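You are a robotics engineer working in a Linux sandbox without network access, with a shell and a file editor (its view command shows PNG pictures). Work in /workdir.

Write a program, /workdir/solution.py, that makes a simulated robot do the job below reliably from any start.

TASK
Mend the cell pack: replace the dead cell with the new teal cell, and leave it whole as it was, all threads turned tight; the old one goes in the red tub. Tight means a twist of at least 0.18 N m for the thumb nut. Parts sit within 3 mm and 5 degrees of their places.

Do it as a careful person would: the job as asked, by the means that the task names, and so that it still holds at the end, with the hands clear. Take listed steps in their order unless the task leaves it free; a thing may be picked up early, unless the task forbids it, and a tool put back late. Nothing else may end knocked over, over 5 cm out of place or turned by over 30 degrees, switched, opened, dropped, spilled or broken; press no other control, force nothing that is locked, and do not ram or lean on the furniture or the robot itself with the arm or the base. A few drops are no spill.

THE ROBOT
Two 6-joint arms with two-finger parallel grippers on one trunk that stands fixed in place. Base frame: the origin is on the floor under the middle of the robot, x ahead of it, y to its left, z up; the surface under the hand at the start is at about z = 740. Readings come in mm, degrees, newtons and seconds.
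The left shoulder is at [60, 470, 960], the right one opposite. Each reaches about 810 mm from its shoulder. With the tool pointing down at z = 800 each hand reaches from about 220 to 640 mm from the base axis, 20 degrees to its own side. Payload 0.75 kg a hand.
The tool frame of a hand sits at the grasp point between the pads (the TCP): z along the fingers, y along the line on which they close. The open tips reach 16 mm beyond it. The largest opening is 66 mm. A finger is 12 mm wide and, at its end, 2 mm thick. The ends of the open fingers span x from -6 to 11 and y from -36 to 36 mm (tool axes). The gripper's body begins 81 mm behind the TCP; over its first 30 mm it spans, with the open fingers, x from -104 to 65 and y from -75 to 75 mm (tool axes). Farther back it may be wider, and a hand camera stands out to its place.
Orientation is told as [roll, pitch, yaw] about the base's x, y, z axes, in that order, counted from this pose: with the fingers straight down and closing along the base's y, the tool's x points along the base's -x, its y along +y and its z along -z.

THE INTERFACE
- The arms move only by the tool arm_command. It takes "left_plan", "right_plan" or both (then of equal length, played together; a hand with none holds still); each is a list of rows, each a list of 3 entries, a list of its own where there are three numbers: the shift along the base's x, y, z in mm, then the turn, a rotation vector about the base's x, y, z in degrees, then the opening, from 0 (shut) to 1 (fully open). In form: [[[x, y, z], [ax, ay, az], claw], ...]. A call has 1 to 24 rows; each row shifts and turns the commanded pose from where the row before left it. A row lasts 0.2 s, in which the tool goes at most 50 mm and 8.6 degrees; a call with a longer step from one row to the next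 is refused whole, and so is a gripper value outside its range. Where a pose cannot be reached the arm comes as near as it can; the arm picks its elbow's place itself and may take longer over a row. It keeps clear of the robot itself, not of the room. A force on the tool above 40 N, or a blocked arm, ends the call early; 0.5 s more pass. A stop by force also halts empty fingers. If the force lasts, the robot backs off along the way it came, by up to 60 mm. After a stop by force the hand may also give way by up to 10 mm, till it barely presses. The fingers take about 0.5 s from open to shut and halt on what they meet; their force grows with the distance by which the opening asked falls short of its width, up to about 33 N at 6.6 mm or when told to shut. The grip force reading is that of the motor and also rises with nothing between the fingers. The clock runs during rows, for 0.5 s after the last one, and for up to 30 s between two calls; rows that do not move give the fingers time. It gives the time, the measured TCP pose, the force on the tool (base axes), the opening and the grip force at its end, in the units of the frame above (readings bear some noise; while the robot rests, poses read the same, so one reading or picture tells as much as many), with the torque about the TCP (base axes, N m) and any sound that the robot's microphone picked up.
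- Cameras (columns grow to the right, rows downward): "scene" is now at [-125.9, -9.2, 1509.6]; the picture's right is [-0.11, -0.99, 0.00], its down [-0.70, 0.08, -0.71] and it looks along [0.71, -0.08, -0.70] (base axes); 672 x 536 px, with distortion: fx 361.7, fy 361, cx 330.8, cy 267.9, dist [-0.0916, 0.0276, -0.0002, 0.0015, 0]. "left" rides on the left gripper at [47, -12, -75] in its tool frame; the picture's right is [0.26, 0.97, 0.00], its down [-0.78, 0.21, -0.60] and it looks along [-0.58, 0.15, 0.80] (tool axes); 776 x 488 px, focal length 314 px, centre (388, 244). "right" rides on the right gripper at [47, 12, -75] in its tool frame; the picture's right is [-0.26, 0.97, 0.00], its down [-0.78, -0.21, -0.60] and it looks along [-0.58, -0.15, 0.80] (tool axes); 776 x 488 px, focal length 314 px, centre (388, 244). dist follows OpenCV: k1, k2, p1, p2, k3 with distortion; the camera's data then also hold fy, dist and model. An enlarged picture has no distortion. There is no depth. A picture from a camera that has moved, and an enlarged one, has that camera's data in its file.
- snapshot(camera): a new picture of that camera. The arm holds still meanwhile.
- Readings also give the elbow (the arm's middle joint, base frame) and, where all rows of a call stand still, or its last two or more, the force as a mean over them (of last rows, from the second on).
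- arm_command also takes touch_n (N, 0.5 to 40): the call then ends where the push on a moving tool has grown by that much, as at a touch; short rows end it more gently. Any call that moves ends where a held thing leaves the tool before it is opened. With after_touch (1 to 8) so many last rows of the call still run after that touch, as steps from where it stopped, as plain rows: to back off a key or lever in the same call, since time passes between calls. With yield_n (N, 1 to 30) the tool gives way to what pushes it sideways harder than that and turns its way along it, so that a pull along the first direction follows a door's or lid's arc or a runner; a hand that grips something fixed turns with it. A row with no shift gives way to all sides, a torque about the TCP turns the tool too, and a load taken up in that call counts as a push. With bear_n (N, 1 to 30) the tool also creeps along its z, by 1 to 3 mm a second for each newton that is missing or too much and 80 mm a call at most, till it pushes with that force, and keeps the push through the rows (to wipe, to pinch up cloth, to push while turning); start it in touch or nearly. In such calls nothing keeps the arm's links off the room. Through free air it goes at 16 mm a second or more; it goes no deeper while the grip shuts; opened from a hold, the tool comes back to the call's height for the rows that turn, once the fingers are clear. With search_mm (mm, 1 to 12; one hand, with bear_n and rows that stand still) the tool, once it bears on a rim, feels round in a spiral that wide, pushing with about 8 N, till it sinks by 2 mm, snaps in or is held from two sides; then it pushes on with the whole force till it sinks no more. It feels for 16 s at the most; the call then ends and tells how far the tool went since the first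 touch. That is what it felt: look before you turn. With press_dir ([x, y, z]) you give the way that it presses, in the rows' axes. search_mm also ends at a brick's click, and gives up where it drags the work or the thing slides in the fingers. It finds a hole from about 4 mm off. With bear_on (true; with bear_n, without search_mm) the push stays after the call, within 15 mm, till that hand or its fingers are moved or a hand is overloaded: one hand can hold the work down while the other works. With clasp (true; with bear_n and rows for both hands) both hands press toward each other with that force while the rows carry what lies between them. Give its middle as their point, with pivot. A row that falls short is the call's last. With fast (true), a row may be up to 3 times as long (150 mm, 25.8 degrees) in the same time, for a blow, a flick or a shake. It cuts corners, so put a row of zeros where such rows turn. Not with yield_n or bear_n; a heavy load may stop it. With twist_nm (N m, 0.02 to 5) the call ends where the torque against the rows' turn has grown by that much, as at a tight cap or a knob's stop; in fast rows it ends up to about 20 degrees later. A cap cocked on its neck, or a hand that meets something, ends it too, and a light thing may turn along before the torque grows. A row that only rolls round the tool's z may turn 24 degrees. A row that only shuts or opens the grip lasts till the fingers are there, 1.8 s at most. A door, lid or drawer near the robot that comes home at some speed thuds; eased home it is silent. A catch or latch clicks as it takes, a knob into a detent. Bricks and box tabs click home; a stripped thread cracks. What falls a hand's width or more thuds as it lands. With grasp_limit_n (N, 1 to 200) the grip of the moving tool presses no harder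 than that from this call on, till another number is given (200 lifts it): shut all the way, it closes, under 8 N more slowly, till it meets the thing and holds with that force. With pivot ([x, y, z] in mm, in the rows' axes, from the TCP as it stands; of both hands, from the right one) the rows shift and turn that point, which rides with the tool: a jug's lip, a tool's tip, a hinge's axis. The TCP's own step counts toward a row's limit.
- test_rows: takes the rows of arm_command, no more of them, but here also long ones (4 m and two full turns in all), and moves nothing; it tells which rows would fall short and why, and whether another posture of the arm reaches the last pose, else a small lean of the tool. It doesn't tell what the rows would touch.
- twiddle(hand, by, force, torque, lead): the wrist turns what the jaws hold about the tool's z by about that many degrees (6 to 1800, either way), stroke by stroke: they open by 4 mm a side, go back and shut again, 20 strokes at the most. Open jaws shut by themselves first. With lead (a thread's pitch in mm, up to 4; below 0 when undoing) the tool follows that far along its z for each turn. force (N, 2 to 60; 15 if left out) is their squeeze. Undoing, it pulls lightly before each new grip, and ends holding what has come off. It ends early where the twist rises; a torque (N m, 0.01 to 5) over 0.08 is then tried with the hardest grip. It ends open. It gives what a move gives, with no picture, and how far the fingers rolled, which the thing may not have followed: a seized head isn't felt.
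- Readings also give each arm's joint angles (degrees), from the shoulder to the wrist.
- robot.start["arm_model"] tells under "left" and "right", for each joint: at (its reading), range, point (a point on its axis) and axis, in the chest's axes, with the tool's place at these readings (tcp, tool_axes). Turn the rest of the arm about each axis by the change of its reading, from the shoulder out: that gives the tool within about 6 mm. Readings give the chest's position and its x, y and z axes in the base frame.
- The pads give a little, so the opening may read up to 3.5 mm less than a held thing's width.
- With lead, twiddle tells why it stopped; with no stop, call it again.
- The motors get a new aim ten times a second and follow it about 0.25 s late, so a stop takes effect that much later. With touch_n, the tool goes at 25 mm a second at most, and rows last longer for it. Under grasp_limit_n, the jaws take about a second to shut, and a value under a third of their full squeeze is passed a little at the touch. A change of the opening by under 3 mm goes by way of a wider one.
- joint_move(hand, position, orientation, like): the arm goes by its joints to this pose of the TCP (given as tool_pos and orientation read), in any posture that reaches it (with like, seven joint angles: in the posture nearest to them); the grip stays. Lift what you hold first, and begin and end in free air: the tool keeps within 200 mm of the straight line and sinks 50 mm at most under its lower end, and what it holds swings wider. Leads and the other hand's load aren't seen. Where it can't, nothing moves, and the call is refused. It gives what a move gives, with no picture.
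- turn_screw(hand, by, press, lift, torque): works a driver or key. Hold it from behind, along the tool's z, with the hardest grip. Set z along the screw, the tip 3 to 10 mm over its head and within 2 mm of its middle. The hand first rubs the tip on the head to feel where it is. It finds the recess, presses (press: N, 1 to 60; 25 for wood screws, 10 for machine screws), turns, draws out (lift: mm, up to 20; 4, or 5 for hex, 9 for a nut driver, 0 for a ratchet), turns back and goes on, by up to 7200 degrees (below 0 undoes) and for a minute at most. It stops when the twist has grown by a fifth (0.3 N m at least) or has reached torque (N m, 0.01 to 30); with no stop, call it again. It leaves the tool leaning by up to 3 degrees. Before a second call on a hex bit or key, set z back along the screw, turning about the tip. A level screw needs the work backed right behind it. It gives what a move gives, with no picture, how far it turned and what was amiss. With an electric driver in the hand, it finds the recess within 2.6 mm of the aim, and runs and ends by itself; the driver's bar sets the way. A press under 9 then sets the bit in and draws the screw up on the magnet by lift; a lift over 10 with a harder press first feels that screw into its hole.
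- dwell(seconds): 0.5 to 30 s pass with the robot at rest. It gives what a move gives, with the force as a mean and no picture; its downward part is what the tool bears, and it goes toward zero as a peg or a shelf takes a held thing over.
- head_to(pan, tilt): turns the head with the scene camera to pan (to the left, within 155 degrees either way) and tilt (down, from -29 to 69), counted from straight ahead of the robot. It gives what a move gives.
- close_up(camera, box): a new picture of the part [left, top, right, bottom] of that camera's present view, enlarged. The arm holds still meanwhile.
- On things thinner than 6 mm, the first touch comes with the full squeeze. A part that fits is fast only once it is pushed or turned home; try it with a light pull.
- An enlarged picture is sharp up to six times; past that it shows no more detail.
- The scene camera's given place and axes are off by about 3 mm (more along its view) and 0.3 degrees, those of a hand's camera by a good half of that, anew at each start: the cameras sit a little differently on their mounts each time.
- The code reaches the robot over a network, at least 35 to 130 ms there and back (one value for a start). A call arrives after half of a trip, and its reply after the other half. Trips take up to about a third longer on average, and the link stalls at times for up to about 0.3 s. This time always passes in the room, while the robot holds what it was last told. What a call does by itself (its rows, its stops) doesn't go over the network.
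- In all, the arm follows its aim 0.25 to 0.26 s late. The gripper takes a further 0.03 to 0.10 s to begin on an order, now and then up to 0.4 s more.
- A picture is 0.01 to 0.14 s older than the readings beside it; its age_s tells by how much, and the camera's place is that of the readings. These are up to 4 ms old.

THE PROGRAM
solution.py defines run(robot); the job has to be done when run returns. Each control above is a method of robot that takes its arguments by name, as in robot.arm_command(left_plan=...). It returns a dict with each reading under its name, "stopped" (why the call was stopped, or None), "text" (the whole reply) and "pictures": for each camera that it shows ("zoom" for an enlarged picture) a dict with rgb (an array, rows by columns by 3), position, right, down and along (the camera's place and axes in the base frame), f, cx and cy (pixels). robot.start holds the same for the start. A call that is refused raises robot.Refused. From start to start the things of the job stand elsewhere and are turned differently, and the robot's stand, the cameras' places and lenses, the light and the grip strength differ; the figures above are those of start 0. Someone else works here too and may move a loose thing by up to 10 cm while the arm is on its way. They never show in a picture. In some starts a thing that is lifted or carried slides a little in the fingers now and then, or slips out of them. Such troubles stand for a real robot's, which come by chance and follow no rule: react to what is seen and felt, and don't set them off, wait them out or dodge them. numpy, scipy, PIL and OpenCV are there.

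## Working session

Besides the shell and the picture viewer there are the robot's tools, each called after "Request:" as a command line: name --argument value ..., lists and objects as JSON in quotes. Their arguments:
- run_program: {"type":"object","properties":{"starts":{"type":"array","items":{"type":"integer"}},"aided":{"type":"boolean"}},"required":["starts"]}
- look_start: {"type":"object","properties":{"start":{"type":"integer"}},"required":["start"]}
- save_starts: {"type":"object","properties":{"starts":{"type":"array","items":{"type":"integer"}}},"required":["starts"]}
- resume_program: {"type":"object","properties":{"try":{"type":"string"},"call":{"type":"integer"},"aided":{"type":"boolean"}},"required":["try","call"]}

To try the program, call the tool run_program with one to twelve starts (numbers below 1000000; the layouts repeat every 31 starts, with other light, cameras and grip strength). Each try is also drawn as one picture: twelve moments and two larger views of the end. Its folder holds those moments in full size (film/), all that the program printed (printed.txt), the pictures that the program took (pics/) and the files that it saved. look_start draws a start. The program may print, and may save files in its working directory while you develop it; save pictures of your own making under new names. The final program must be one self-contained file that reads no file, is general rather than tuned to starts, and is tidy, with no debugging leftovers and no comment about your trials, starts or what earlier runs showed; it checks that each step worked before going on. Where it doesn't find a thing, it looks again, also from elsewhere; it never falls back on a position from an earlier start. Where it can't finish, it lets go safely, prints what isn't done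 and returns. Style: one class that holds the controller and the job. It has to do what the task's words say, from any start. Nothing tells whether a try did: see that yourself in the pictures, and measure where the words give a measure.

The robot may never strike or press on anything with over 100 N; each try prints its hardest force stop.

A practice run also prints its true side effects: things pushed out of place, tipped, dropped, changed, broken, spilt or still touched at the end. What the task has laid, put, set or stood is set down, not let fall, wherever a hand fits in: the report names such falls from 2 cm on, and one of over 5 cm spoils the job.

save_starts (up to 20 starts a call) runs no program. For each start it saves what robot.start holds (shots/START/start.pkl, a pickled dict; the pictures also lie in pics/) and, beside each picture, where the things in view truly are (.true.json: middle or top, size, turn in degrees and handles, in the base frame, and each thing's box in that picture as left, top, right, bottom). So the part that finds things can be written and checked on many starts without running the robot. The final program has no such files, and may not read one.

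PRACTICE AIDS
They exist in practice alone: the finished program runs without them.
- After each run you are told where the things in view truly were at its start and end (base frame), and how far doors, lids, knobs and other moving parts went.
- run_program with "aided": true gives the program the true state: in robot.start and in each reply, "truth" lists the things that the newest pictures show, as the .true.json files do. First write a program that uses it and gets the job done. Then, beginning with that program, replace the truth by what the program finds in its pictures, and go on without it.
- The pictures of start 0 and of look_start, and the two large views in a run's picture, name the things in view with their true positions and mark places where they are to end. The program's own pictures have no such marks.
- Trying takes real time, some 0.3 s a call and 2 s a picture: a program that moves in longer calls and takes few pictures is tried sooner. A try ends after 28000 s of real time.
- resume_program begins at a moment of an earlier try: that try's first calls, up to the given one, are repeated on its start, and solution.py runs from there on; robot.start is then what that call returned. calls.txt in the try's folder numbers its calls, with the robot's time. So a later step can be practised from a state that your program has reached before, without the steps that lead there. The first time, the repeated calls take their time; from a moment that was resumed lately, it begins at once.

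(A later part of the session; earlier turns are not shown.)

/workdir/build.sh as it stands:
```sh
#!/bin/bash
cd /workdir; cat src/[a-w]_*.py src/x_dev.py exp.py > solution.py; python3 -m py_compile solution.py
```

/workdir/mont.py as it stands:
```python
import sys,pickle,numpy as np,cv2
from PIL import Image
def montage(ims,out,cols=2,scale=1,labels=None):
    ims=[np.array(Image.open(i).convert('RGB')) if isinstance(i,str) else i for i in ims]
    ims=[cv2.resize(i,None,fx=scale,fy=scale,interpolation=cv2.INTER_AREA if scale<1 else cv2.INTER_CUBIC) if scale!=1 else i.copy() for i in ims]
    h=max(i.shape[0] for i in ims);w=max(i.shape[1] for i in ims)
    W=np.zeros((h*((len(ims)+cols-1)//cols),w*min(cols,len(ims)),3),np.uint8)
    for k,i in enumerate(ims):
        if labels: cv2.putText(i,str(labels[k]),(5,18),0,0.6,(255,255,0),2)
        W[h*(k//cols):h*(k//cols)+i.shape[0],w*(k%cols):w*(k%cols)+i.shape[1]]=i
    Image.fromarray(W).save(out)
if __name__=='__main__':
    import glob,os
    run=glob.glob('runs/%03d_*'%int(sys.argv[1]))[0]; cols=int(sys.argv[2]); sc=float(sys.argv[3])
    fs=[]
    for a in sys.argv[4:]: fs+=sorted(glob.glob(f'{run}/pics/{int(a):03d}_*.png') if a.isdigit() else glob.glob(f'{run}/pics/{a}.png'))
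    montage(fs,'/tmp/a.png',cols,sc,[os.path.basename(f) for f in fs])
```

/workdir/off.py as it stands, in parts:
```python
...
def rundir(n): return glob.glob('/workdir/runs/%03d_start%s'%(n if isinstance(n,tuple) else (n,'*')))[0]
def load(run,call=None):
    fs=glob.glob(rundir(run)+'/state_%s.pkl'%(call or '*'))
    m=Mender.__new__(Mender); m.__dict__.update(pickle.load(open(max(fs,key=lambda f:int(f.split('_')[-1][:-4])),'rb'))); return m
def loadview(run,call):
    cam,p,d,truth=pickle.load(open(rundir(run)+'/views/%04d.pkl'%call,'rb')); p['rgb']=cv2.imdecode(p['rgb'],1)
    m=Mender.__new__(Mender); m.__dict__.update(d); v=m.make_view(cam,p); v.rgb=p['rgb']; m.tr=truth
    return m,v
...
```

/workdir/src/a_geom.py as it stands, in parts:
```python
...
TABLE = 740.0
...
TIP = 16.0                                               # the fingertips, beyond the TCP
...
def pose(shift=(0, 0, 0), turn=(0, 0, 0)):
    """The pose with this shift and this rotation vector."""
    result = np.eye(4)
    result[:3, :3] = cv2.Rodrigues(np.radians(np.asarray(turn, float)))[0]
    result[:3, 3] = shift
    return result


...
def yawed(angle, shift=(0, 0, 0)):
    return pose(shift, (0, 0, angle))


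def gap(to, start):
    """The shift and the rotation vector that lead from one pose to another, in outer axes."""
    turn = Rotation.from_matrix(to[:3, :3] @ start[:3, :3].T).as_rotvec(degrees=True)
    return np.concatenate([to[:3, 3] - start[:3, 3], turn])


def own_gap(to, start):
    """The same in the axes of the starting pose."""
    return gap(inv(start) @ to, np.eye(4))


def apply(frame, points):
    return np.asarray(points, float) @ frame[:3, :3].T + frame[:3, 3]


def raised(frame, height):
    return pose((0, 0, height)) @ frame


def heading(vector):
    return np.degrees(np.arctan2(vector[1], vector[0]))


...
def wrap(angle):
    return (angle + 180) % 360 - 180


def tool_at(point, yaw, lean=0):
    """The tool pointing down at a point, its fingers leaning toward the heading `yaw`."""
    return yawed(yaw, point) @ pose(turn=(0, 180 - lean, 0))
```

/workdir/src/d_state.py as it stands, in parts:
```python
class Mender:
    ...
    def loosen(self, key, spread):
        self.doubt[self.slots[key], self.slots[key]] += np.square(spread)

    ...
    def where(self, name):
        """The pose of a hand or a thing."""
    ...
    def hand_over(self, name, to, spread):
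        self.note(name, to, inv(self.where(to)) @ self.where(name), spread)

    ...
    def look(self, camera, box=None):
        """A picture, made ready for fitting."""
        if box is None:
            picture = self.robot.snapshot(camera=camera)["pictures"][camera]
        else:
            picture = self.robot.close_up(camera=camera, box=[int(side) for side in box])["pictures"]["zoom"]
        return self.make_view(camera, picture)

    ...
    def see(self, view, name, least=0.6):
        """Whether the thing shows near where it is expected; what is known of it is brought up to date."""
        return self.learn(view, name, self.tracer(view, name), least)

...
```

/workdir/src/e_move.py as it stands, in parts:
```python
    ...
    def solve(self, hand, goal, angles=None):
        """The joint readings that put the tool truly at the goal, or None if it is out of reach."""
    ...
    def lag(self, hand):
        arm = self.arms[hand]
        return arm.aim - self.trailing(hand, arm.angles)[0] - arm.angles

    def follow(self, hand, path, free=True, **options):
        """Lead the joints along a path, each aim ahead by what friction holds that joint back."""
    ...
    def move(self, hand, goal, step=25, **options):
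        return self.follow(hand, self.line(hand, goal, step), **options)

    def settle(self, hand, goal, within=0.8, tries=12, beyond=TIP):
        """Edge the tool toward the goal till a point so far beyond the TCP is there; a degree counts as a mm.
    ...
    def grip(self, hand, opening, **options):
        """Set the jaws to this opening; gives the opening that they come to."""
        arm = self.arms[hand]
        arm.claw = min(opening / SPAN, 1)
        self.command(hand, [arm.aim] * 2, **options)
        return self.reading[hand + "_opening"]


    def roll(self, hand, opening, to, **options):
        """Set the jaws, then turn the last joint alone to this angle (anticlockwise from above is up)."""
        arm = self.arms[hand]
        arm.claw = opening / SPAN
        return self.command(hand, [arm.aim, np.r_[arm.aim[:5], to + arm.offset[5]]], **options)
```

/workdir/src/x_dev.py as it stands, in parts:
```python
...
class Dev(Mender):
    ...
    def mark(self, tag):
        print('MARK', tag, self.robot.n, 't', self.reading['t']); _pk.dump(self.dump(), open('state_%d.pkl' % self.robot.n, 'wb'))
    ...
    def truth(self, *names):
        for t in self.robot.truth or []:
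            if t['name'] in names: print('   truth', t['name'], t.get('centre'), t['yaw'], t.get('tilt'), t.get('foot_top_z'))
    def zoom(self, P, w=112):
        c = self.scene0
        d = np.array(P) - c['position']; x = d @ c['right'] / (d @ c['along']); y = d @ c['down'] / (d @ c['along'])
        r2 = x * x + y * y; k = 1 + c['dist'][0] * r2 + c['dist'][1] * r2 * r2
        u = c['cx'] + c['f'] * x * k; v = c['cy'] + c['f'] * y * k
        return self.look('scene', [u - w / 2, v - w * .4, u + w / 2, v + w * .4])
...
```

View /tmp/a.png

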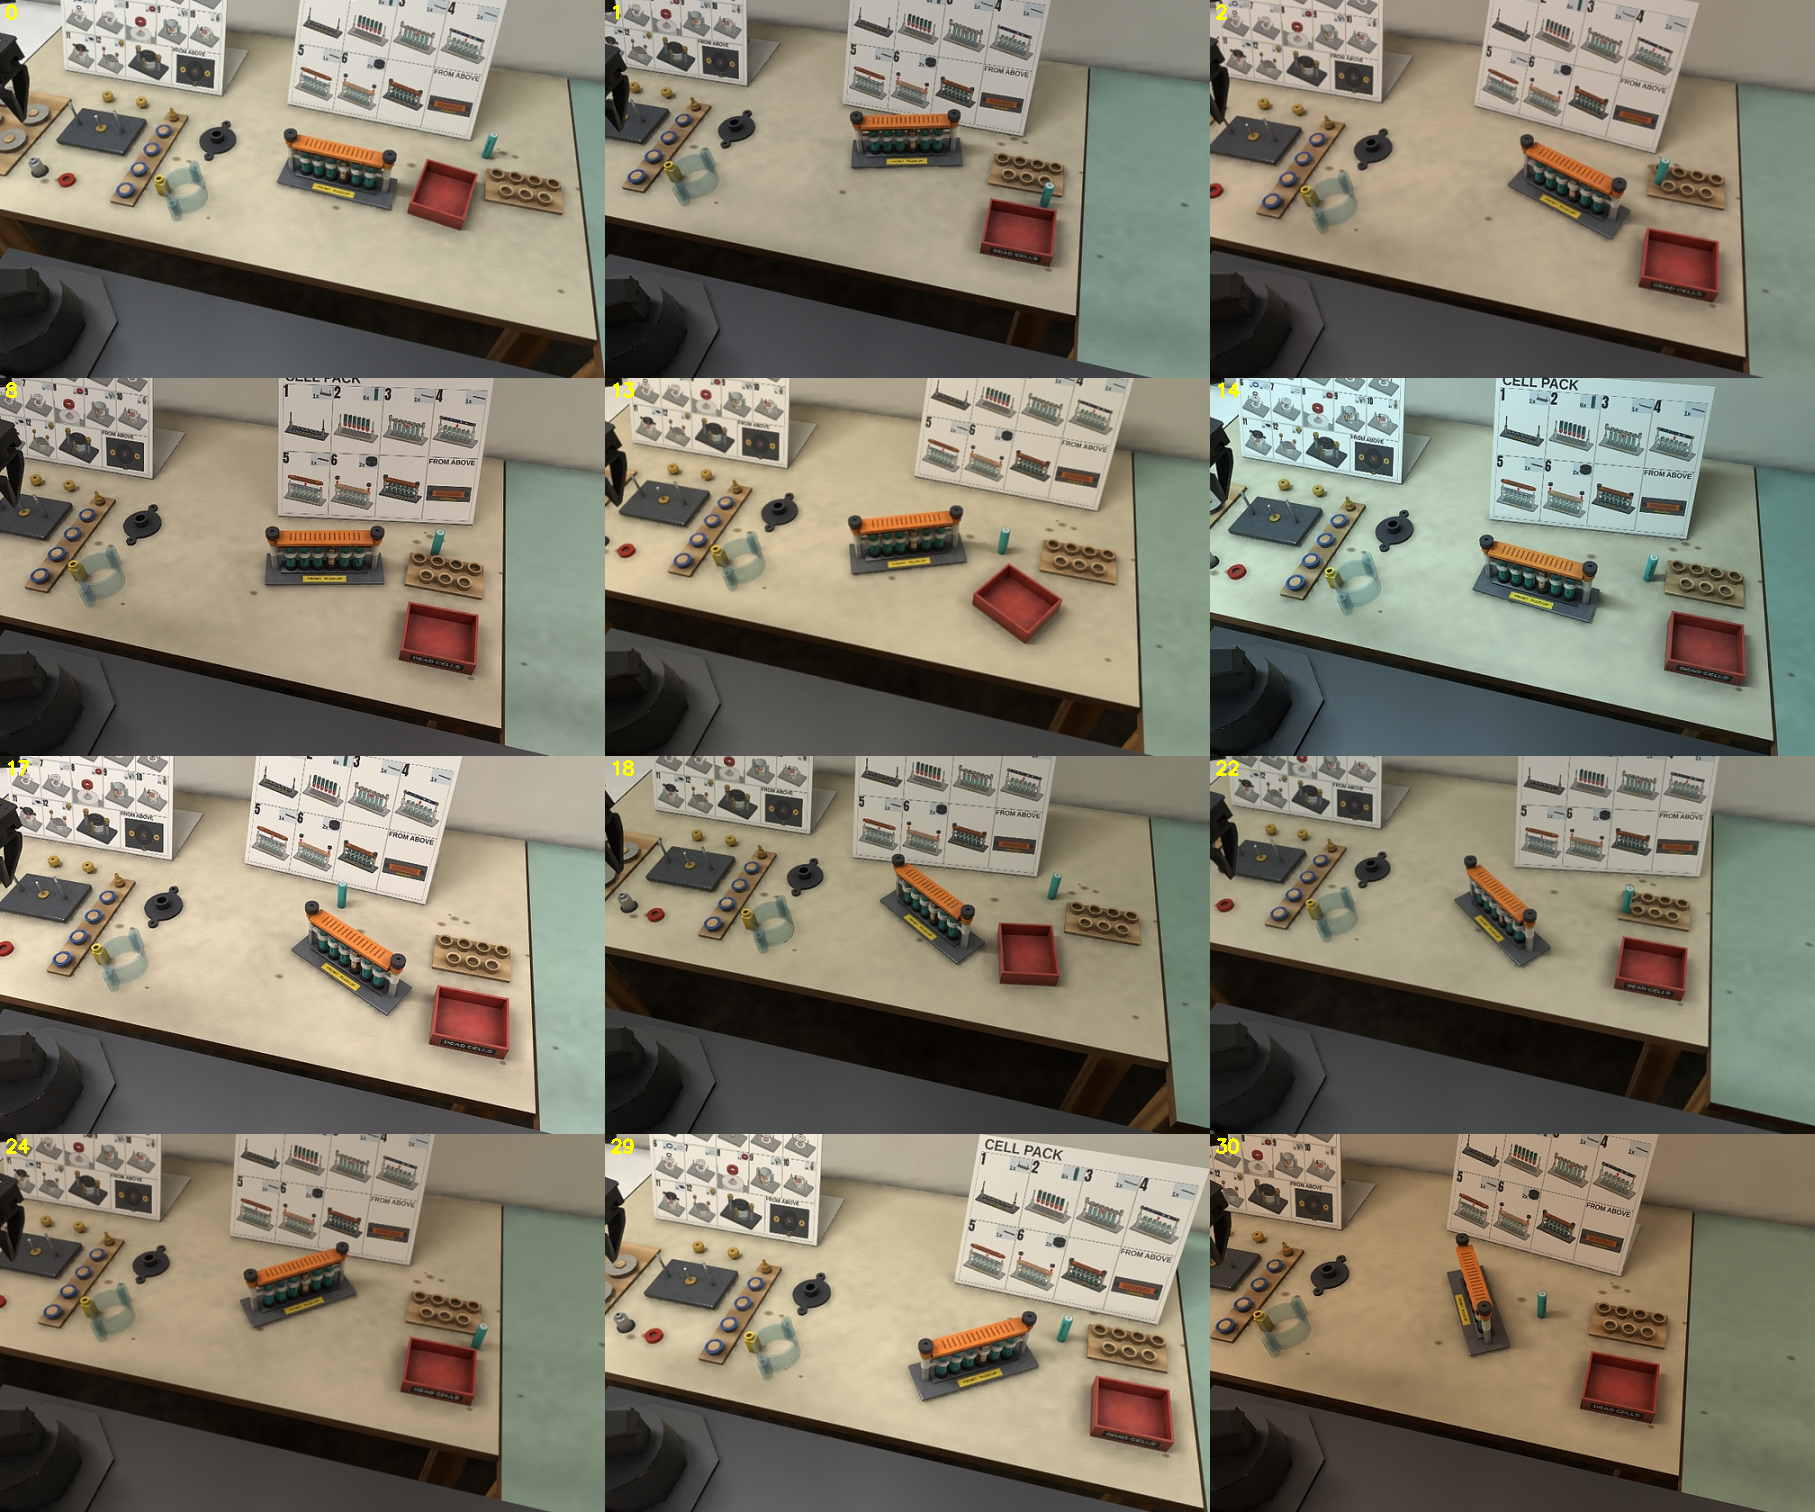

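```bash
cd /workdir && cat exp.py; ls runs | tail -20; W=200 ./lg 18 | tail -32; python3 - <<'E'
from off import *
fs=sorted(glob.glob(rundir(18)+'/views/*.pkl'))
m,v=loadview(18,int(fs[-1][-8:-4]))
for t in m.tr:
    if 'nut' in t['name'] or 'cell' in t['name']: print(t)
print(load(18,258).things.keys())
E
```

```text
RESUME=None
def experiment(m):
    m.move('right',tool_at((300,-470,1070),0),45)
    m.move('left',tool_at((260,560,1070),0),45)
    m.take(m.robot.head_to(pan=14,tilt=50))
    p=m.robot.snapshot(camera='scene')['pictures']['scene']; m.scene0={k:v for k,v in p.items() if k!='rgb'}; m.make_view('scene',p)
    f=p['f']
    m.zoom((480,190,760),f*1.15); m.zoom((500,10,760),f*.65); m.zoom((480,400,760),f*.6)
013_start5
014_start12
014_start16
014_start5
015_start5
016_start5
017_start5
018_start5
019_start0
019_start1
019_start13
019_start14
019_start17
019_start18
019_start2
019_start22
019_start24
019_start29
019_start30
019_start8
 fit 210 left pack 239 0.60 [0.02 -0.13 -0.02 -0.16 -0.05 -0.04] 0.8s
 settle 211 2 True [-1.19 0.96 0.03 -0.06 0.39 0.39] [-0.07 -0.49 -0.66 -0.63 0.02 0.18]
board 214 378.1 [-0.04 0.23 95.72] z [-0.46 -0.11] yaw 179.8 F [-2.1, 1.3, -0.1] [0.19, 0.21, -0.01] o 27.4 33.3 lag [-0.01 -0. 0.18 0.2 -0.41 -0.08]
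lifted 215 380.9 [0.03 -0.22 133.71] z [-0.46 -0.39] yaw 179.7 F [-0.3, 0.5, -7.4] [-0.08, -0.28, -0.02] o 27.4 33.5 lag [-0.16 -1.56 -0.09 0.49 -0.3 -0.22]
 fit 216 left board 183 0.82 [-0.18 0.35 -0.27 1.21 -0.6 -0.15] 0.4s
put [2.44 -0.66 -1.07 -0. -0.39 0.01]
 fit 224 left board 132 0.66 [-0.07 -0.13 -0.31 0.02 -0.22 -0.] 0.4s
MARK board off 224 t 395.1
 fit 233 left pack 321 0.79 [0.16 -0.18 -0.26 -0.04 -0.01 -0.05] 0.6s
 fit 235 left pack 416 0.77 [0.16 -0.33 -0.06 -0.06 -0.06 -0.06] 0.5s
 fit 238 left pack 418 0.81 [0.42 -0.34 0.08 -0.03 -0.07 -0.07] 0.6s
 fit 241 left pack 333 0.69 [0.02 -0.3 -0.12 -0.01 -0.05 -0.03] 0.6s
 settle 243 10 True [-0.94 0.02 -0.75 -0.29 -0.11 0.19] [-0.38 0.95 -0.97 -0.74 0.38 0.06]
cell 254 443.1 [13.93 0.56 82.07] z [-0.8 0.2] yaw 179.9 F [11.2, -7.7, -0.8] [0.17, 0.2, -0.03] o 16.5 32.7 lag [-0.01 -1.18 0.65 -0.06 -0.3 0.]
lifted 256 447.2 [13.14 -0.01 156.9] z [0.2 0.04] yaw 179.9 F [-0.3, 0.1, -7.5] [-0.06, -0.15, 0.03] o 16.5 33.2 lag [-0.12 -1.08 -0.48 -0.06 0.18 0.05]
 fit 257 left cell 3 33 0.65 [0.14 0.16 -0.21 -0.25 0.97 0.] 0.2s
 truth dead cell [472.0, 202.0, 861.0] -108.0 1 [828.0, 893.0]
MARK cell out 258 t 447.2
MARK end 261 t 448.9
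cpu 7.707445062
{'name': 'cell pack base', 'centre': [475.0, 215.0, 794.0], 'size': [232.0, 80.0, 108.0], 'yaw': -107.0, 'tilt': 0, 'foot_top_z': [740.0, 848.0]}
{'name': 'teal cell', 'centre': [493.0, 277.0, 785.0], 'size': [18.0, 18.0, 65.0], 'yaw': -106.0, 'tilt': 0, 'foot_top_z': [753.0, 818.0]}
{'name': 'teal cell', 'centre': [486.0, 252.0, 785.0], 'size': [18.0, 18.0, 65.0], 'yaw': -106.0, 'tilt': 0, 'foot_top_z': [753.0, 818.0]}
{'name': 'teal cell', 'centre': [479.0, 227.0, 785.0], 'size': [18.0, 18.0, 65.0], 'yaw': -107.0, 'tilt': 0, 'foot_top_z': [753.0, 818.0]}
{'name': 'teal cell', 'centre': [639.0, 115.0, 772.0], 'size': [18.0, 18.0, 65.0], 'yaw': 174.0, 'tilt': 0, 'foot_top_z': [740.0, 805.0]}
{'name': 'teal cell', 'centre': [464.0, 178.0, 785.0], 'size': [18.0, 18.0, 65.0], 'yaw': -106.0, 'tilt': 0, 'foot_top_z': [753.0, 818.0]}
{'name': 'teal cell', 'centre': [457.0, 153.0, 785.0], 'size': [18.0, 18.0, 65.0], 'yaw': -106.0, 'tilt': 0, 'foot_top_z': [753.0, 818.0]}
{'name': 'cell spacer', 'centre': [476.0, 215.0, 805.0], 'size': [208.0, 25.0, 26.0], 'yaw': -107.0, 'tilt': 0, 'foot_top_z': [792.0, 818.0]}
{'name': 'thumb nut', 'centre': [422.0, 533.0, 747.0], 'size': [25.0, 25.0, 15.0], 'yaw': -67.0, 'tilt': 0, 'foot_top_z': [740.0, 755.0]}
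{'name': 'thumb nut', 'centre': [489.0, 533.0, 747.0], 'size': [25.0, 25.0, 15.0], 'yaw': -80.0, 'tilt': 0, 'foot_top_z': [740.0, 755.0]}
{'name': 'dead cell', 'centre': [465.0, 178.0, 860.0], 'size': [18.0, 18.0, 65.0], 'yaw': -108.0, 'tilt': 1, 'foot_top_z': [828.0, 893.0]}
{'name': 'cell holder', 'centre': [587.0, -28.0, 750.0], 'size': [146.0, 84.0, 21.0], 'yaw': -90.0, 'tilt': 0, 'foot_top_z': [740.0, 761.0]}
dict_keys(['pack', 'cell 0', 'cell 1', 'cell 2', 'cell 3', 'cell 4', 'cell 5', 'board', 'cover', 'nut 0', 'nut 1'])
```

```bash
cd /workdir && ls runs/017_start5 runs/018_start5; sed -n '/^RESUME/,$p' runs/017_start5/solution.py 2>/dev/null | head -70; cat runs/018_start5/printed.txt | head -20
```

```text
runs/017_start5:
calls.txt
film
film.png
fits
log.txt
moves.pkl
pics
printed.txt
solution.py
state_168.pkl
state_186.pkl
state_206.pkl
views

runs/018_start5:
calls.txt
film
film.png
fits
log.txt
moves.pkl
pics
printed.txt
solution.py
state_224.pkl
state_258.pkl
state_261.pkl
views
RESUME=('016_start5',106)
def experiment(m):
    h='left'; a=m.arms[h]
    def over(g,z=TABLE+150):
        T=m.where(h); m.move(h,raised(T,max(z-T[2,3],1)),12); m.move(h,raised(g,z-g[2,3]))
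    def put(name,place):
        g=place@inv(m.where(name))@m.where(h); over(g); m.move(h,raised(g,10),20); m.move(h,raised(g,-2),3,free=False); print('put',gap(m.where(name),place))
        m.hand_over(name,None,[1,1,.3,.3,.3,1]); m.grip(h,m.reading[h+'_opening']+16); m.move(h,raised(g,30),10); m.see(m.look(h),name)
    m.hand_over('nut 0',h,[1,1,1,1,1,1]); m.note('nut 0',h,inv(tool_at((0,0,19),0)),[1,1,2,2,2,.1]); m.see(m.look(h),'nut 0')
    m.roll(h,0,0,fast=True)
    put('nut 0',yawed(0,(420,535,TABLE)))
    g=m.where('pack')@tool_at((96,0,145),90); over(g); m.move(h,g); m.see(m.look(h),'pack')
    g=m.where('pack')@tool_at((96,0,117),90); m.move(h,g,8); m.settle(h,g,1); m.show(h); z=0
    for i in range(10):
        m.roll(h,38,-165,fast=True); m.show(h,'back')
        T=inv(m.where('pack'))@m.where(h); g=m.where('pack')@tool_at((96,0,117+z*.8),heading(-T[:3,0])); e=gap(g,m.where(h))
        if norm(e[:2])>1.8 or abs(e[2])>2: m.settle(h,g,1.2)
        m.roll(h,0,165,fast=True); m.show(h,'turned'); z+=330/360
        if i>5:
            g=m.where(h); m.move(h,raised(g,6),3,free=False); m.show(h,'pull')
            if m.where(h)[2,3]-g[2,3]>3: break
            m.move(h,raised(g,-1),3,free=False)
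    m.move(h,raised(m.where(h),20),5); m.roll(h,0,0,fast=True)
    m.note('nut 1',h,inv(tool_at((0,0,19),0)),[1,1,2,2,2,.1]); m.see(m.look(h),'nut 1')
    put('nut 1',yawed(0,(485,535,TABLE)))
    m.mark('nuts off')
    g=m.where('pack')@tool_at((0,0,104.5),180); m.grip(h,56); over(g); m.move(h,raised(g,30)); m.see(m.look(h),'pack'); m.move(h,g,8); m.settle(h,g,1); m.grip(h,0); m.show(h,'cover')
    m.hand_over('cover',h,[.5,.5,.5,1,1,1]); m.move(h,raised(g,30),4,free=False); m.show(h,'lifted'); v=m.look(h); m.see(v,'cover')
    P=apply(m.where('pack'),(0,0,80)); m.zoom(P,100)
    put('cover',yawed(180,(480,410,TABLE)))
    m.mark('cover off')
    over(m.where(h)); m.zoom(P,90); m.zoom(apply(m.where('pack'),(-50,0,80)),50); m.zoom(apply(m.where('pack'),(50,0,80)),50)
    m.grip(h,66)
    for p,y in (((0,-35,140),90),((-50,-20,135),90),((50,-20,135),90),((60,0,135),180),((0,0,135),180),((0,0,135),90),((-60,0,135),0)):
        m.move(h,m.where('pack')@tool_at(p,y)); m.see(m.look(h),'pack')
```

```bash
cd /workdir && cat > exp1.py <<'E'
def helpers(m,h):
    a=m.arms[h]
    def posture(g):
        d=g[:3,3]-a.points[1]; az=heading(d)
        return m.solve(h,g,np.array([-az,25,85,0,70,wrap(heading(-g[:3,0])-az)]))
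    def over(g,z=TABLE+150):
        T=m.where(h)
        if T[2,3]<z-5: m.move(h,raised(T,z-T[2,3]),12)
        q=posture(raised(g,max(z-g[2,3],0))); m.follow(h,np.linspace(a.angles,q,int(np.abs(q-a.angles).max()/6)+3)[1:])
    def holding(name,place): return place@inv(m.where(name))@m.where(h)
    def pick(name,hold,opening):
        m.grip(h,opening); g=lambda:m.where(name)@hold
        over(g()); m.move(h,raised(g(),30)); m.see(m.look(h),name); m.move(h,g(),8); m.settle(h,g(),1); print('grip',m.grip(h,0))
        m.hand_over(name,h,[.5,1,.5,1,1,1]); m.move(h,raised(m.where(h),40),8,free=False); m.see(m.look(h),name)
    def seat(name,place,entry,beyond=TIP):
        goal=lambda z:holding(name,m.where('pack')@raised(place,z))
        off=lambda:own_gap(m.where(name),m.where('pack')@place)
        def sh(t): print(t,m.robot.n,'off',off(),'F',m.reading[h+'_contact_force'],'lag',m.lag(h)); m.truth({'cell 3':'dead cell','nut 0':'thumb nut','nut 1':'thumb nut'}.get(name,''))
        for attempt in range(3):
            m.move(h,goal(entry+8),8); v=m.look(h); m.see(v,name,.5); m.see(v,'pack',.5)
            m.settle(h,goal(entry+3),beyond=beyond); sh('above')
            m.move(h,goal(entry-8),1.5,free=False); sh('down')
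            if off()[2]>entry-3:
                g=goal(entry-8); path=[]; q=None
                for i in range(23):
                    r=1+2*i/22; q=m.solve(h,pose((r*np.cos(i*.8),r*np.sin(i*.8),0))@g,q); path.append(q)
                m.follow(h,path,free=False); sh('wiggled')
            if off()[2]<entry-3: return goal,off,sh
            m.loosen(name,[.5,.5,.5,1,1,1])
        raise RuntimeError('no seat')
    return over,holding,pick,seat
E
cat exp1.py > exp.py; cat >> exp.py <<'E'
RESUME=('018_start5',258)
def experiment(m):
    h='left'; a=m.arms[h]; over,holding,pick,seat=helpers(m,h)
    def release(name,place,opening):
        m.hand_over(name,'pack',[.5,.5,1,.5,.5,.5]); m.grip(h,opening); m.move(h,raised(m.where(h),35),8); v=m.look(h); m.see(v,'pack',.5); m.see(v,name,.5); print('sits',own_gap(m.where(name),m.where('pack')@place))
    m.move(h,pose((20,20,10))@m.where(h))
    place=pose((13,0,13)); m.move(h,holding('cell 3',m.where('pack')@raised(place,75)))
    goal,off,sh=seat('cell 3',place,49,68)
    m.move(h,goal(-4),3,free=False); sh('home'); release('cell 3',place,36); m.mark('cell in')
    for name,z,hz,op in (('board',78,17,50),('cover',88,16.7,56)):
        place=pose((0,0,z)); pick(name,tool_at((0,0,hz),180),op); over(holding(name,m.where('pack')@place)); m.mark(name+' over')
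        goal,off,sh=seat(name,place,108-z)
        m.move(h,goal(-4),2,free=False); sh('home'); m.zoom(apply(m.where('pack'),(0,0,80)),100)
        if off()[2]>3: raise RuntimeError('stuck')
        release(name,place,op); m.mark(name+' on')
    name='nut 1'; place=pose((96,0,97)); pick(name,tool_at((0,0,19),0),45)
    place=yawed(90,(96,0,97)); over(holding(name,m.where('pack')@place)); m.mark('nut over')
    goal,off,sh=seat(name,place,11); m.zoom(apply(m.where('pack'),(96,0,100)),60); m.mark('nut on')
E
./build.sh
```

```text
(no output)
```

Request:
resume_program --try "018_start5" --call 258 --aided true

```text
start 5: the program ran to its end; ended at 631 s after 111 calls; force stops 0; side effects: pack nut is still touched; picture: runs/020_start5/film.png
truly, at the start (base frame, mm): cell pack base middle [475.0, 215.0, 794.0], turned -106.0 degrees; teal cell middle [494.0, 278.0, 785.0], turned -106.0 degrees; teal cell middle [486.0, 253.0, 785.0], turned -106.0 degrees; teal cell middle [479.0, 228.0, 785.0], turned -106.0 degrees; teal cell middle [639.0, 115.0, 772.0], turned 174.0 degrees; teal cell middle [464.0, 178.0, 785.0], turned -106.0 degrees; teal cell middle [457.0, 153.0, 785.0], turned -106.0 degrees; cell spacer middle [475.0, 215.0, 805.0], turned -106.0 degrees; charge board middle [475.0, 216.0, 823.0], turned -106.0 degrees; pack cover middle [475.0, 215.0, 832.0], turned -106.0 degrees; thumb nut middle [502.0, 308.0, 844.0], turned -106.0 degrees; thumb nut middle [449.0, 123.0, 844.0], turned -106.0 degrees; dead cell middle [472.0, 203.0, 785.0], turned -106.0 degrees; red tub top [432.0, -28.0, 744.0], turned -90.0 degrees; reject tub middle [432.0, -28.0, 757.0], turned -90.0 degrees; cell holder middle [587.0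, -28.0, 750.0], turned -90.0 degrees
truly, at the end (base frame, mm): cell pack base middle [475.0, 215.0, 794.0], turned -107.0 degrees; teal cell middle [493.0, 277.0, 785.0], turned -106.0 degrees; teal cell middle [486.0, 252.0, 785.0], turned -106.0 degrees; teal cell middle [479.0, 227.0, 785.0], turned -107.0 degrees; teal cell middle [639.0, 115.0, 772.0], turned 174.0 degrees; teal cell middle [464.0, 178.0, 785.0], turned -106.0 degrees; teal cell middle [457.0, 153.0, 785.0], turned -106.0 degrees; cell spacer middle [476.0, 215.0, 805.0], turned -106.0 degrees; charge board middle [475.0, 215.0, 823.0], turned -107.0 degrees; pack cover middle [476.0, 215.0, 832.0], turned -107.0 degrees; thumb nut middle [422.0, 533.0, 747.0], turned -67.0 degrees; thumb nut middle [448.0, 123.0, 850.0], turned -96.0 degrees; dead cell middle [472.0, 203.0, 785.0], turned -107.0 degrees; red tub top [432.0, -28.0, 744.0], turned -90.0 degrees; reject tub middle [432.0, -28.0, 757.0], turned -90.0 degrees; cell holder middle [587.0, -28.0, 750.0], turned -90.0 degrees
```

```bash
cd /workdir; ./lg 20
```

```text
 fit 262 left cell 3 44 0.85 [0.03 0.04 -0.03 -0.31 0.16 0.01] 0.2s
 fit 262 left pack 208 0.67 [-0.04 0.03 0.06 -0.02 0.02 -0.01] 0.6s
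 settle 262 12 False [-0.36 0.92 -5.5 -0.27 -0.11 0.3] [-0.21 1.55 0.23 -1.05 -0.4 -0.1]
above 274 off [0.35 -0.19 51.77 -0.68 0.89 0.1] F [1.0, -0.7, -2.0] lag [0.02 -0.15 0.06 -0.05 -0.04 -0.25]
 truth dead cell [472.0, 202.0, 838.0] -107.0 1 [805.0, 870.0]
down 275 off [1.4 2.02 47.24 0.38 -0.19 -0.3] F [8.7, -5.3, 9.2] lag [-0.22 0.27 1.04 0.03 -0.76 0.08]
 truth dead cell [473.0, 201.0, 833.0] -108.0 2 [800.0, 866.0]
wiggled 276 off [1.86 3.93 47.17 0.56 0.13 -0.01] F [-14.8, 9.9, 5.8] lag [-0.19 1.74 -0.17 0.19 -0.15 -0.33]
 truth dead cell [475.0, 200.0, 833.0] -107.0 1 [801.0, 866.0]
 fit 278 left cell 3 43 0.83 [-0.1 0.04 0.01 -0.2 0.12 0.] 0.2s
 fit 278 left pack 225 0.73 [0.03 -0.33 0.04 -0.05 -0.01 -0.01] 0.6s
 settle 278 11 True [-0.48 1.65 -6.32 -0. 0.1 -0.18] [-0.96 0.99 -1.14 -0.41 -0.42 0.27]
above 289 off [0.34 0.58 53.14 -0.52 0.28 -0.27] F [2.3, -1.7, -1.1] lag [-0.24 -0.06 0.12 0.21 -0.07 -0.06]
 truth dead cell [472.0, 202.0, 839.0] -108.0 1 [807.0, 872.0]
down 290 off [0.43 0.5 41.25 0.06 -0. -0.38] F [2.2, -1.4, 5.5] lag [-0.22 1.15 0.6 0.13 -0.22 0.27]
 truth dead cell [472.0, 203.0, 827.0] -108.0 2 [794.0, 860.0]
home 291 off [0.05 1.33 -1.06 0.12 -0.19 0.4] F [4.2, -2.1, 11.8] lag [-0.06 1.39 0.75 -0.04 -0.5 -0.01]
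 truth dead cell [472.0, 203.0, 786.0] -107.0 2 [753.0, 818.0]
 fit 294 left pack 332 0.62 [0.16 -0.15 0.02 -0.04 -0.02 -0.02] 0.7s
 fit 294 left cell 3 16 0.70 [0.1 -0.46 0.15 0.48 0.09 -0.] 0.2s
sits [0.14 0.9 -0.92 0.58 -0.09 0.4]
MARK cell in 294 t 505.9
 fit 299 left board 136 0.68 [-0.2 -0.06 -0.17 0.01 -0.08 0.01] 0.3s
 settle 300 4 True [-2.05 1.12 0.23 0.4 0.26 -0.18] [-0.39 0.05 -0.14 0.05 -0.3 -0.01]
grip 27.2
 fit 307 left board 171 0.72 [0.16 0.75 -0.03 0.4 0.11 0.14] 0.4s
MARK board over 309 t 535.5
 fit 311 left board 177 0.75 [-0.08 0.03 0.03 0.18 -0.02 0.04] 0.4s
 fit 311 left pack None
 settle 311 5 True [0.36 -0.17 -4.65 -0.28 -0.04 0.28] [0.23 0.39 -0.44 -0.58 -0.04 -0.06]
above 316 off [0.27 -0.17 33.44 -0.2 0.55 0.06] F [1.9, -1.0, 0.1] lag [-0.06 -0.01 0.02 0.08 -0.26 -0.2]
down 317 off [0.06 -0.03 22.08 0.08 0.48 -0.12] F [3.3, -1.9, 3.2] lag [-0.4 1.16 0.54 0.65 -0.28 -0.52]
home 318 off [-0.12 0.39 -0.81 0.28 0.23 -0.08] F [0.9, 0.3, 10.0] lag [-0.29 1.56 0.49 0.46 -0.37 -0.39]
 fit 322 left pack 257 0.69 [-0.13 -0.15 -0.04 -0.08 -0.02 -0.01] 0.6s
 fit 322 left board 136 0.69 [-0.06 0.05 -0.1 -0.01 -0.08 -0.01] 0.3s
sits [-0.17 0.44 -0.9 0.27 0.15 -0.09]
MARK board on 322 t 554.3
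 fit 327 left cover 431 0.94 [-0.14 0.22 0.28 0.04 -0.03 -0.05] 0.1s
 settle 328 2 True [-1.3 0.36 0.38 0.16 0.26 -0.01] [-0.48 0.35 0.4 0.19 0. -0.01]
grip 32.7
 fit 333 left cover 530 0.98 [-0.14 0.31 0.11 0.5 0.05 0.04] 0.1s
MARK cover over 335 t 579.6
 fit 337 left cover 532 0.99 [-0.03 0.02 0.02 0.03 -0.02 0.03] 0.1s
 fit 337 left pack None
 settle 337 8 True [0.46 0.13 -5.01 0.03 -0.08 -0.03] [-0.02 -0.15 -1.72 -0.37 -0.24 -0.09]
above 345 off [-0.23 -0.12 24.72 -0.34 0.29 0.09] F [-0.2, 0.2, -2.2] lag [0. 0.02 0.03 0.02 -0.3 -0.01]
down 346 off [0.04 0.2 13.16 0.25 0.13 -0.07] F [2.7, 0.1, 4.3] lag [-0.08 1.39 0.36 0.32 -0.07 -0.3]
home 347 off [-0.04 0.2 -0.14 0.31 0.07 -0.2] F [0.6, 0.4, 12.9] lag [-0.13 1.68 0.4 0.28 -0.33 -0.13]
 fit 351 left pack 521 0.92 [-0.02 -0.14 -0.29 -0.1 -0.05 0.05] 0.2s
 fit 351 left cover 443 1.00 [-0.08 0.08 -0.17 0.1 0.01 0.08] 0.1s
sits [-0.11 0.28 -0.3 0.41 0.07 -0.11]
MARK cover on 351 t 601.4
 fit 356 left nut 1 54 0.86 [0.23 -0.02 0.1 0. 0. -0.] 0.0s
 settle 357 2 True [-0.94 1.79 0.03 0.35 0.42 -0.] [0.08 0.48 0.5 -0.05 0.17 -0.39]
grip 23.8
 fit 362 left nut 1 45 1.00 [0.06 -0.37 -0.15 0.02 0.24 0.] 0.0s
MARK nut over 364 t 624.9
 fit 366 left nut 1 46 1.00 [0.01 -0.02 -0.11 -0.07 0.18 -0.] 0.1s
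 fit 366 left pack 587 0.93 [0.54 0.34 0.36 -0.1 0.02 -0.03] 0.3s
 settle 366 1 True [0.81 -0.99 -4.15 0.14 -0.2 0.12] [-0.18 0.31 -0.62 0.42 -0.01 0.2]
above 367 off [0.3 -0.38 14.62 -0.41 -0.11 -0.2] F [-3.0, 2.2, 3.5] lag [-0. 1.37 -0.12 -0.09 -0.02 0.1]
 truth thumb nut [422.0, 533.0, 747.0] -67.0 0 [740.0, 755.0]
 truth thumb nut [449.0, 123.0, 859.0] -97.0 1 [851.0, 866.0]
down 368 off [-1.13 -0.15 6.08 -0.16 0.23 0.3] F [6.6, -4.5, 15.7] lag [0.03 1.56 0.54 -0.37 -0.71 0.02]
 truth thumb nut [422.0, 533.0, 747.0] -67.0 0 [740.0, 755.0]
 truth thumb nut [448.0, 123.0, 850.0] -96.0 0 [843.0, 858.0]
MARK nut on 369 t 630.9
MARK end 369 t 630.9
cpu 12.252886729
```

```bash
cd /workdir && cat exp1.py > exp.py; cat >> exp.py <<'E'
RESUME=('020_start5',369)
def experiment(m):
    h='left'; a=m.arms[h]; over,holding,pick,seat=helpers(m,h)
    def sh(t):
        r=m.reading; T=inv(m.where('pack'))@m.where(h)
        n=[x for x in m.robot.truth if x['name']=='thumb nut' and x['centre'][2]>800]
        print(t,m.robot.n,T[:3,3],'J6 %.1f lag %.2f'%(a.angles[5],m.lag(h)[5]),'Mz',r[h+'_moment'][2],'Fz',r[h+'_contact_force'][2],'o',r[h+'_opening'],r[h+'_grip_force'],[(x['centre'][2],x['yaw'],x['tilt']) for x in n])
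    m.roll(h,0,-165,fast=True); sh('first'); z=5.5
    for i in range(9):
        m.roll(h,38,165,fast=True); sh('back')
        T=inv(m.where('pack'))@m.where(h); g=m.where('pack')@tool_at((96,0,116+z),heading(-T[:3,0])); e=gap(g,m.where(h))
        if norm(e[:2])>1.8 or abs(e[2])>2: m.settle(h,g,1.2)
        m.mark('stroke')
        if i<5: ok=m.roll(h,0,-165,fast=True,twist_nm=.15); sh('turned')
        else:
            m.grip(h,0); ok=m.roll(h,0,-165,twist_nm=.15); sh('turned slowly')
        z-=330/360
        if not ok: break
    m.mark('stopped')
    for i in range(30):
        m.roll(h,0,a.aim[5]-a.offset[5]-3); sh('step')
        if a.angles[5]<-163: break
    m.grip(h,38); sh('open')
E
./build.sh
```

```text
(no output)
```

Request:
resume_program --try "020_start5" --call 369 --aided true

```text
start 5: the program ran to its end; ended at 750 s after 65 calls; force stops 0; side effects: none; picture: runs/021_start5/film.png
truly, at the start (base frame, mm): cell pack base middle [475.0, 215.0, 794.0], turned -106.0 degrees; teal cell middle [494.0, 278.0, 785.0], turned -106.0 degrees; teal cell middle [486.0, 253.0, 785.0], turned -106.0 degrees; teal cell middle [479.0, 228.0, 785.0], turned -106.0 degrees; teal cell middle [639.0, 115.0, 772.0], turned 174.0 degrees; teal cell middle [464.0, 178.0, 785.0], turned -106.0 degrees; teal cell middle [457.0, 153.0, 785.0], turned -106.0 degrees; cell spacer middle [475.0, 215.0, 805.0], turned -106.0 degrees; charge board middle [475.0, 216.0, 823.0], turned -106.0 degrees; pack cover middle [475.0, 215.0, 832.0], turned -106.0 degrees; thumb nut middle [502.0, 308.0, 844.0], turned -106.0 degrees; thumb nut middle [449.0, 123.0, 844.0], turned -106.0 degrees; dead cell middle [472.0, 203.0, 785.0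], turned -106.0 degrees; red tub top [432.0, -28.0, 744.0], turned -90.0 degrees; reject tub middle [432.0, -28.0, 757.0], turned -90.0 degrees; cell holder middle [587.0, -28.0, 750.0], turned -90.0 degrees
truly, at the end (base frame, mm): cell pack base middle [476.0, 214.0, 794.0], turned -106.0 degrees; teal cell middle [494.0, 276.0, 785.0], turned -106.0 degrees; teal cell middle [487.0, 251.0, 785.0], turned -106.0 degrees; teal cell middle [479.0, 226.0, 785.0], turned -106.0 degrees; teal cell middle [639.0, 115.0, 772.0], turned 174.0 degrees; teal cell middle [465.0, 177.0, 785.0], turned -106.0 degrees; teal cell middle [458.0, 153.0, 785.0], turned -106.0 degrees; cell spacer middle [475.0, 215.0, 805.0], turned -106.0 degrees; charge board middle [475.0, 215.0, 823.0], turned -107.0 degrees; pack cover middle [476.0, 215.0, 832.0], turned -106.0 degrees; thumb nut middle [422.0, 533.0, 747.0], turned -67.0 degrees; thumb nut middle [449.0, 122.0, 844.0], turned -145.0 degrees; dead cell middle [472.0, 202.0, 785.0], turned -107.0 degrees; red tub top [432.0, -28.0, 744.0], turned -90.0 degrees; reject tub middle [432.0, -28.0, 757.0], turned -90.0 degrees; cell holder middle [587.0, -28.0, 750.0], turned -90.0 degrees
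```

```bash
cd /workdir; W=260 ./lg 21
```

```text
first 370 [96.35 -1.22 121.46] J6 -164.4 lag -0.57 Mz 0.07 Fz 4.8 o 23.5 33.1 [(850.0, 76.0, 0)]
back 371 [94.67 -3.23 113.91] J6 164.0 lag 0.99 Mz 0.04 Fz 0.2 o 38.0 0.0 [(850.0, 76.0, 0)]
 settle 371 8 True [2.72 -2.2 7.59 -0.89 -0.53 0.] [-0.1 0.61 -1.32 -0.76 -0.59 0.21]
MARK stroke 379 t 648.9
turned 380 [96.49 -0.02 123.22] J6 -164.4 lag -0.62 Mz 0.07 Fz -0.6 o 23.9 33.3 [(850.0, 109.0, 0)]
back 381 [96.12 1.61 125.78] J6 164.5 lag 0.51 Mz 0.02 Fz -3.6 o 37.4 0.0 [(849.0, 108.0, 0)]
 settle 381 5 True [-1.51 0.57 -5.2 -0.73 -0.32 0.] [-0.47 0.89 -1.53 -0.28 -0.16 -0.05]
MARK stroke 386 t 663.6
turned 387 [96.98 0.26 120.92] J6 -164.7 lag -0.30 Mz 0.08 Fz -0.7 o 23.5 32.4 [(848.0, 140.0, 0)]
back 388 [95.55 -0.66 118.15] J6 164.9 lag 0.07 Mz -0.05 Fz 0.5 o 38.6 0.0 [(848.0, 140.0, 0)]
MARK stroke 388 t 671.7
turned 389 [96.79 -1.13 117.23] J6 -164.3 lag -0.68 Mz 0.08 Fz -0.1 o 23.5 33.3 [(847.0, 171.0, 0)]
back 390 [95.03 -0.32 117.33] J6 164.3 lag 0.73 Mz -0.04 Fz 1.1 o 37.5 0.0 [(847.0, 171.0, 0)]
MARK stroke 390 t 679.8
turned 391 [97.08 -1.44 116.22] J6 -164.7 lag -0.30 Mz 0.06 Fz 0.5 o 23.5 33.0 [(846.0, -159.0, 0)]
back 392 [95.74 -1.03 116.14] J6 164.4 lag 0.62 Mz 0.01 Fz -0.5 o 38.6 0.1 [(846.0, -160.0, 0)]
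MARK stroke 392 t 687.9
turned 393 [97.04 -2.24 115.3] J6 -164.2 lag -0.82 Mz 0.11 Fz -0.6 o 23.4 33.0 [(845.0, -129.0, 0)]
back 394 [94.64 -0.94 113.75] J6 164.3 lag 0.68 Mz -0.04 Fz -0.6 o 38.6 0.1 [(845.0, -129.0, 0)]
 settle 394 1 True [0.52 -1.57 3.16 -1.13 -1. -0.] [-0.61 0.09 0.05 -0.74 -0.82 -0.14]
MARK stroke 395 t 697.8
turned slowly 398 [95.34 0.74 119.82] J6 -164.4 lag -0.61 Mz 0.11 Fz -8.0 o 23.4 33.1 [(848.0, -98.0, 1)]
back 399 [97.26 2.47 123.1] J6 164.7 lag 0.30 Mz -0.01 Fz -3.9 o 37.8 0.0 [(844.0, -98.0, 0)]
 settle 399 2 True [-2.01 1.91 -7.1 -0.03 -0.26 -0.] [0.58 0.18 0.02 -0.38 -0.83 0.11]
MARK stroke 401 t 715.7
 ! 403 arm_command stopped in row 4 (left hand): the torque grew by the amount asked; the commanded pose is now the measured one ['stopped in row 4 (left hand): the torque grew by the amount asked; the commanded pose is now the measured one']
turned slowly 403 [96.48 -0.63 115.91] J6 148.7 lag 0.00 Mz -0.17 Fz 0.5 o 23.6 33.3 [(844.0, -114.0, 0)]
MARK stopped 403 t 718.5
step 404 [96.48 -0.61 115.84] J6 147.6 lag -1.92 Mz 0.25 Fz 1.8 o 23.6 32.9 [(844.0, -115.0, 0)]
step 405 [96.48 -0.63 115.91] J6 144.8 lag -2.10 Mz 0.32 Fz -3.2 o 23.6 32.4 [(844.0, -118.0, 0)]
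step 406 [96.44 -0.55 115.8] J6 142.3 lag -2.62 Mz 0.33 Fz 1.8 o 23.6 32.7 [(844.0, -121.0, 0)]
step 407 [96.44 -0.54 115.81] J6 139.4 lag -2.67 Mz 0.34 Fz 1.6 o 23.6 32.8 [(844.0, -124.0, 0)]
step 408 [96.44 -0.43 115.84] J6 136.3 lag -2.59 Mz 0.41 Fz 3.1 o 23.6 32.9 [(844.0, -127.0, 0)]
step 409 [96.44 -0.44 115.84] J6 133.9 lag -3.20 Mz 0.42 Fz 4.0 o 23.6 33.3 [(844.0, -129.0, 0)]
step 410 [96.44 -0.43 115.86] J6 130.7 lag -3.00 Mz 0.48 Fz 3.7 o 23.6 32.8 [(844.0, -132.0, 0)]
step 411 [96.52 -0.32 115.76] J6 127.9 lag -3.20 Mz 0.5 Fz 2.5 o 23.6 33.0 [(844.0, -134.0, 0)]
step 412 [96.53 -0.31 115.76] J6 125.1 lag -3.35 Mz 0.49 Fz 0.8 o 24.0 33.0 [(844.0, -136.0, 0)]
step 413 [96.63 -0.28 115.77] J6 121.9 lag -3.17 Mz 0.56 Fz -0.2 o 24.0 32.8 [(844.0, -138.0, 0)]
step 414 [96.63 -0.27 115.79] J6 119.0 lag -3.29 Mz 0.52 Fz -0.6 o 24.1 33.0 [(844.0, -140.0, 0)]
step 415 [96.8 -0.14 115.98] J6 116.0 lag -3.29 Mz 0.49 Fz 2.5 o 24.4 33.1 [(844.0, -140.0, 0)]
step 416 [96.71 -0.16 115.98] J6 112.3 lag -2.60 Mz 0.46 Fz 2.1 o 24.5 33.5 [(844.0, -141.0, 0)]
step 417 [96.65 -0.26 116.] J6 109.7 lag -2.97 Mz 0.39 Fz 0.1 o 24.4 33.1 [(844.0, -141.0, 0)]
step 418 [96.85 -0.21 115.9] J6 106.3 lag -2.58 Mz 0.34 Fz 1.0 o 24.0 33.1 [(844.0, -141.0, 0)]
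step 419 [96.73 -0.12 115.92] J6 103.2 lag -2.51 Mz 0.25 Fz 2.8 o 24.0 32.9 [(844.0, -141.0, 0)]
step 420 [96.99 -0.24 115.85] J6 100.2 lag -2.51 Mz 0.22 Fz 1.9 o 24.2 33.7 [(844.0, -142.0, 0)]
step 421 [97.23 -0.28 115.75] J6 97.1 lag -2.38 Mz 0.14 Fz 5.2 o 23.9 33.0 [(844.0, -142.0, 0)]
step 422 [97.37 -0.35 115.67] J6 94.5 lag -2.76 Mz 0.27 Fz 3.8 o 23.8 32.5 [(844.0, -142.0, 0)]
step 423 [97.37 -0.36 115.57] J6 91.8 lag -3.11 Mz 0.39 Fz 2.5 o 23.8 32.7 [(844.0, -142.0, 0)]
step 424 [97.39 -0.36 115.56] J6 88.9 lag -3.17 Mz 0.45 Fz 3.4 o 23.9 33.1 [(844.0, -142.0, 0)]
step 425 [97.77 -0.27 115.46] J6 86.1 lag -3.39 Mz 0.5 Fz 3.4 o 23.7 33.2 [(844.0, -143.0, 0)]
step 426 [98.16 -0.6 115.43] J6 83.1 lag -3.39 Mz 0.45 Fz 4.0 o 23.8 32.6 [(844.0, -143.0, 0)]
step 427 [98.74 -1.13 115.33] J6 80.1 lag -3.39 Mz 0.4 Fz 6.3 o 24.2 33.0 [(844.0, -144.0, 0)]
step 428 [99.07 -1.87 115.31] J6 76.5 lag -2.77 Mz 0.32 Fz 1.6 o 23.8 33.1 [(844.0, -144.0, 0)]
step 429 [99.52 -2.37 115.5] J6 73.6 lag -2.91 Mz 0.35 Fz 6.5 o 23.6 32.9 [(844.0, -144.0, 0)]
step 430 [99.81 -2.72 115.48] J6 70.5 lag -2.81 Mz 0.35 Fz 6.9 o 23.4 32.6 [(844.0, -144.0, 0)]
step 431 [100.08 -2.95 115.49] J6 67.5 lag -2.80 Mz 0.39 Fz 6.0 o 23.3 33.6 [(844.0, -144.0, 0)]
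step 432 [100.26 -3.2 115.58] J6 64.7 lag -2.97 Mz 0.38 Fz 5.5 o 23.3 33.0 [(844.0, -145.0, 0)]
step 433 [100.61 -3.31 115.48] J6 61.9 lag -3.19 Mz 0.46 Fz 6.7 o 23.3 32.5 [(844.0, -145.0, 0)]
open 434 [98.99 -0.67 114.58] J6 60.3 lag -1.63 Mz 0.0 Fz 1.8 o 38.1 0.1 [(844.0, -145.0, 0)]
MARK end 434 t 750.0
cpu 1.400426624
```

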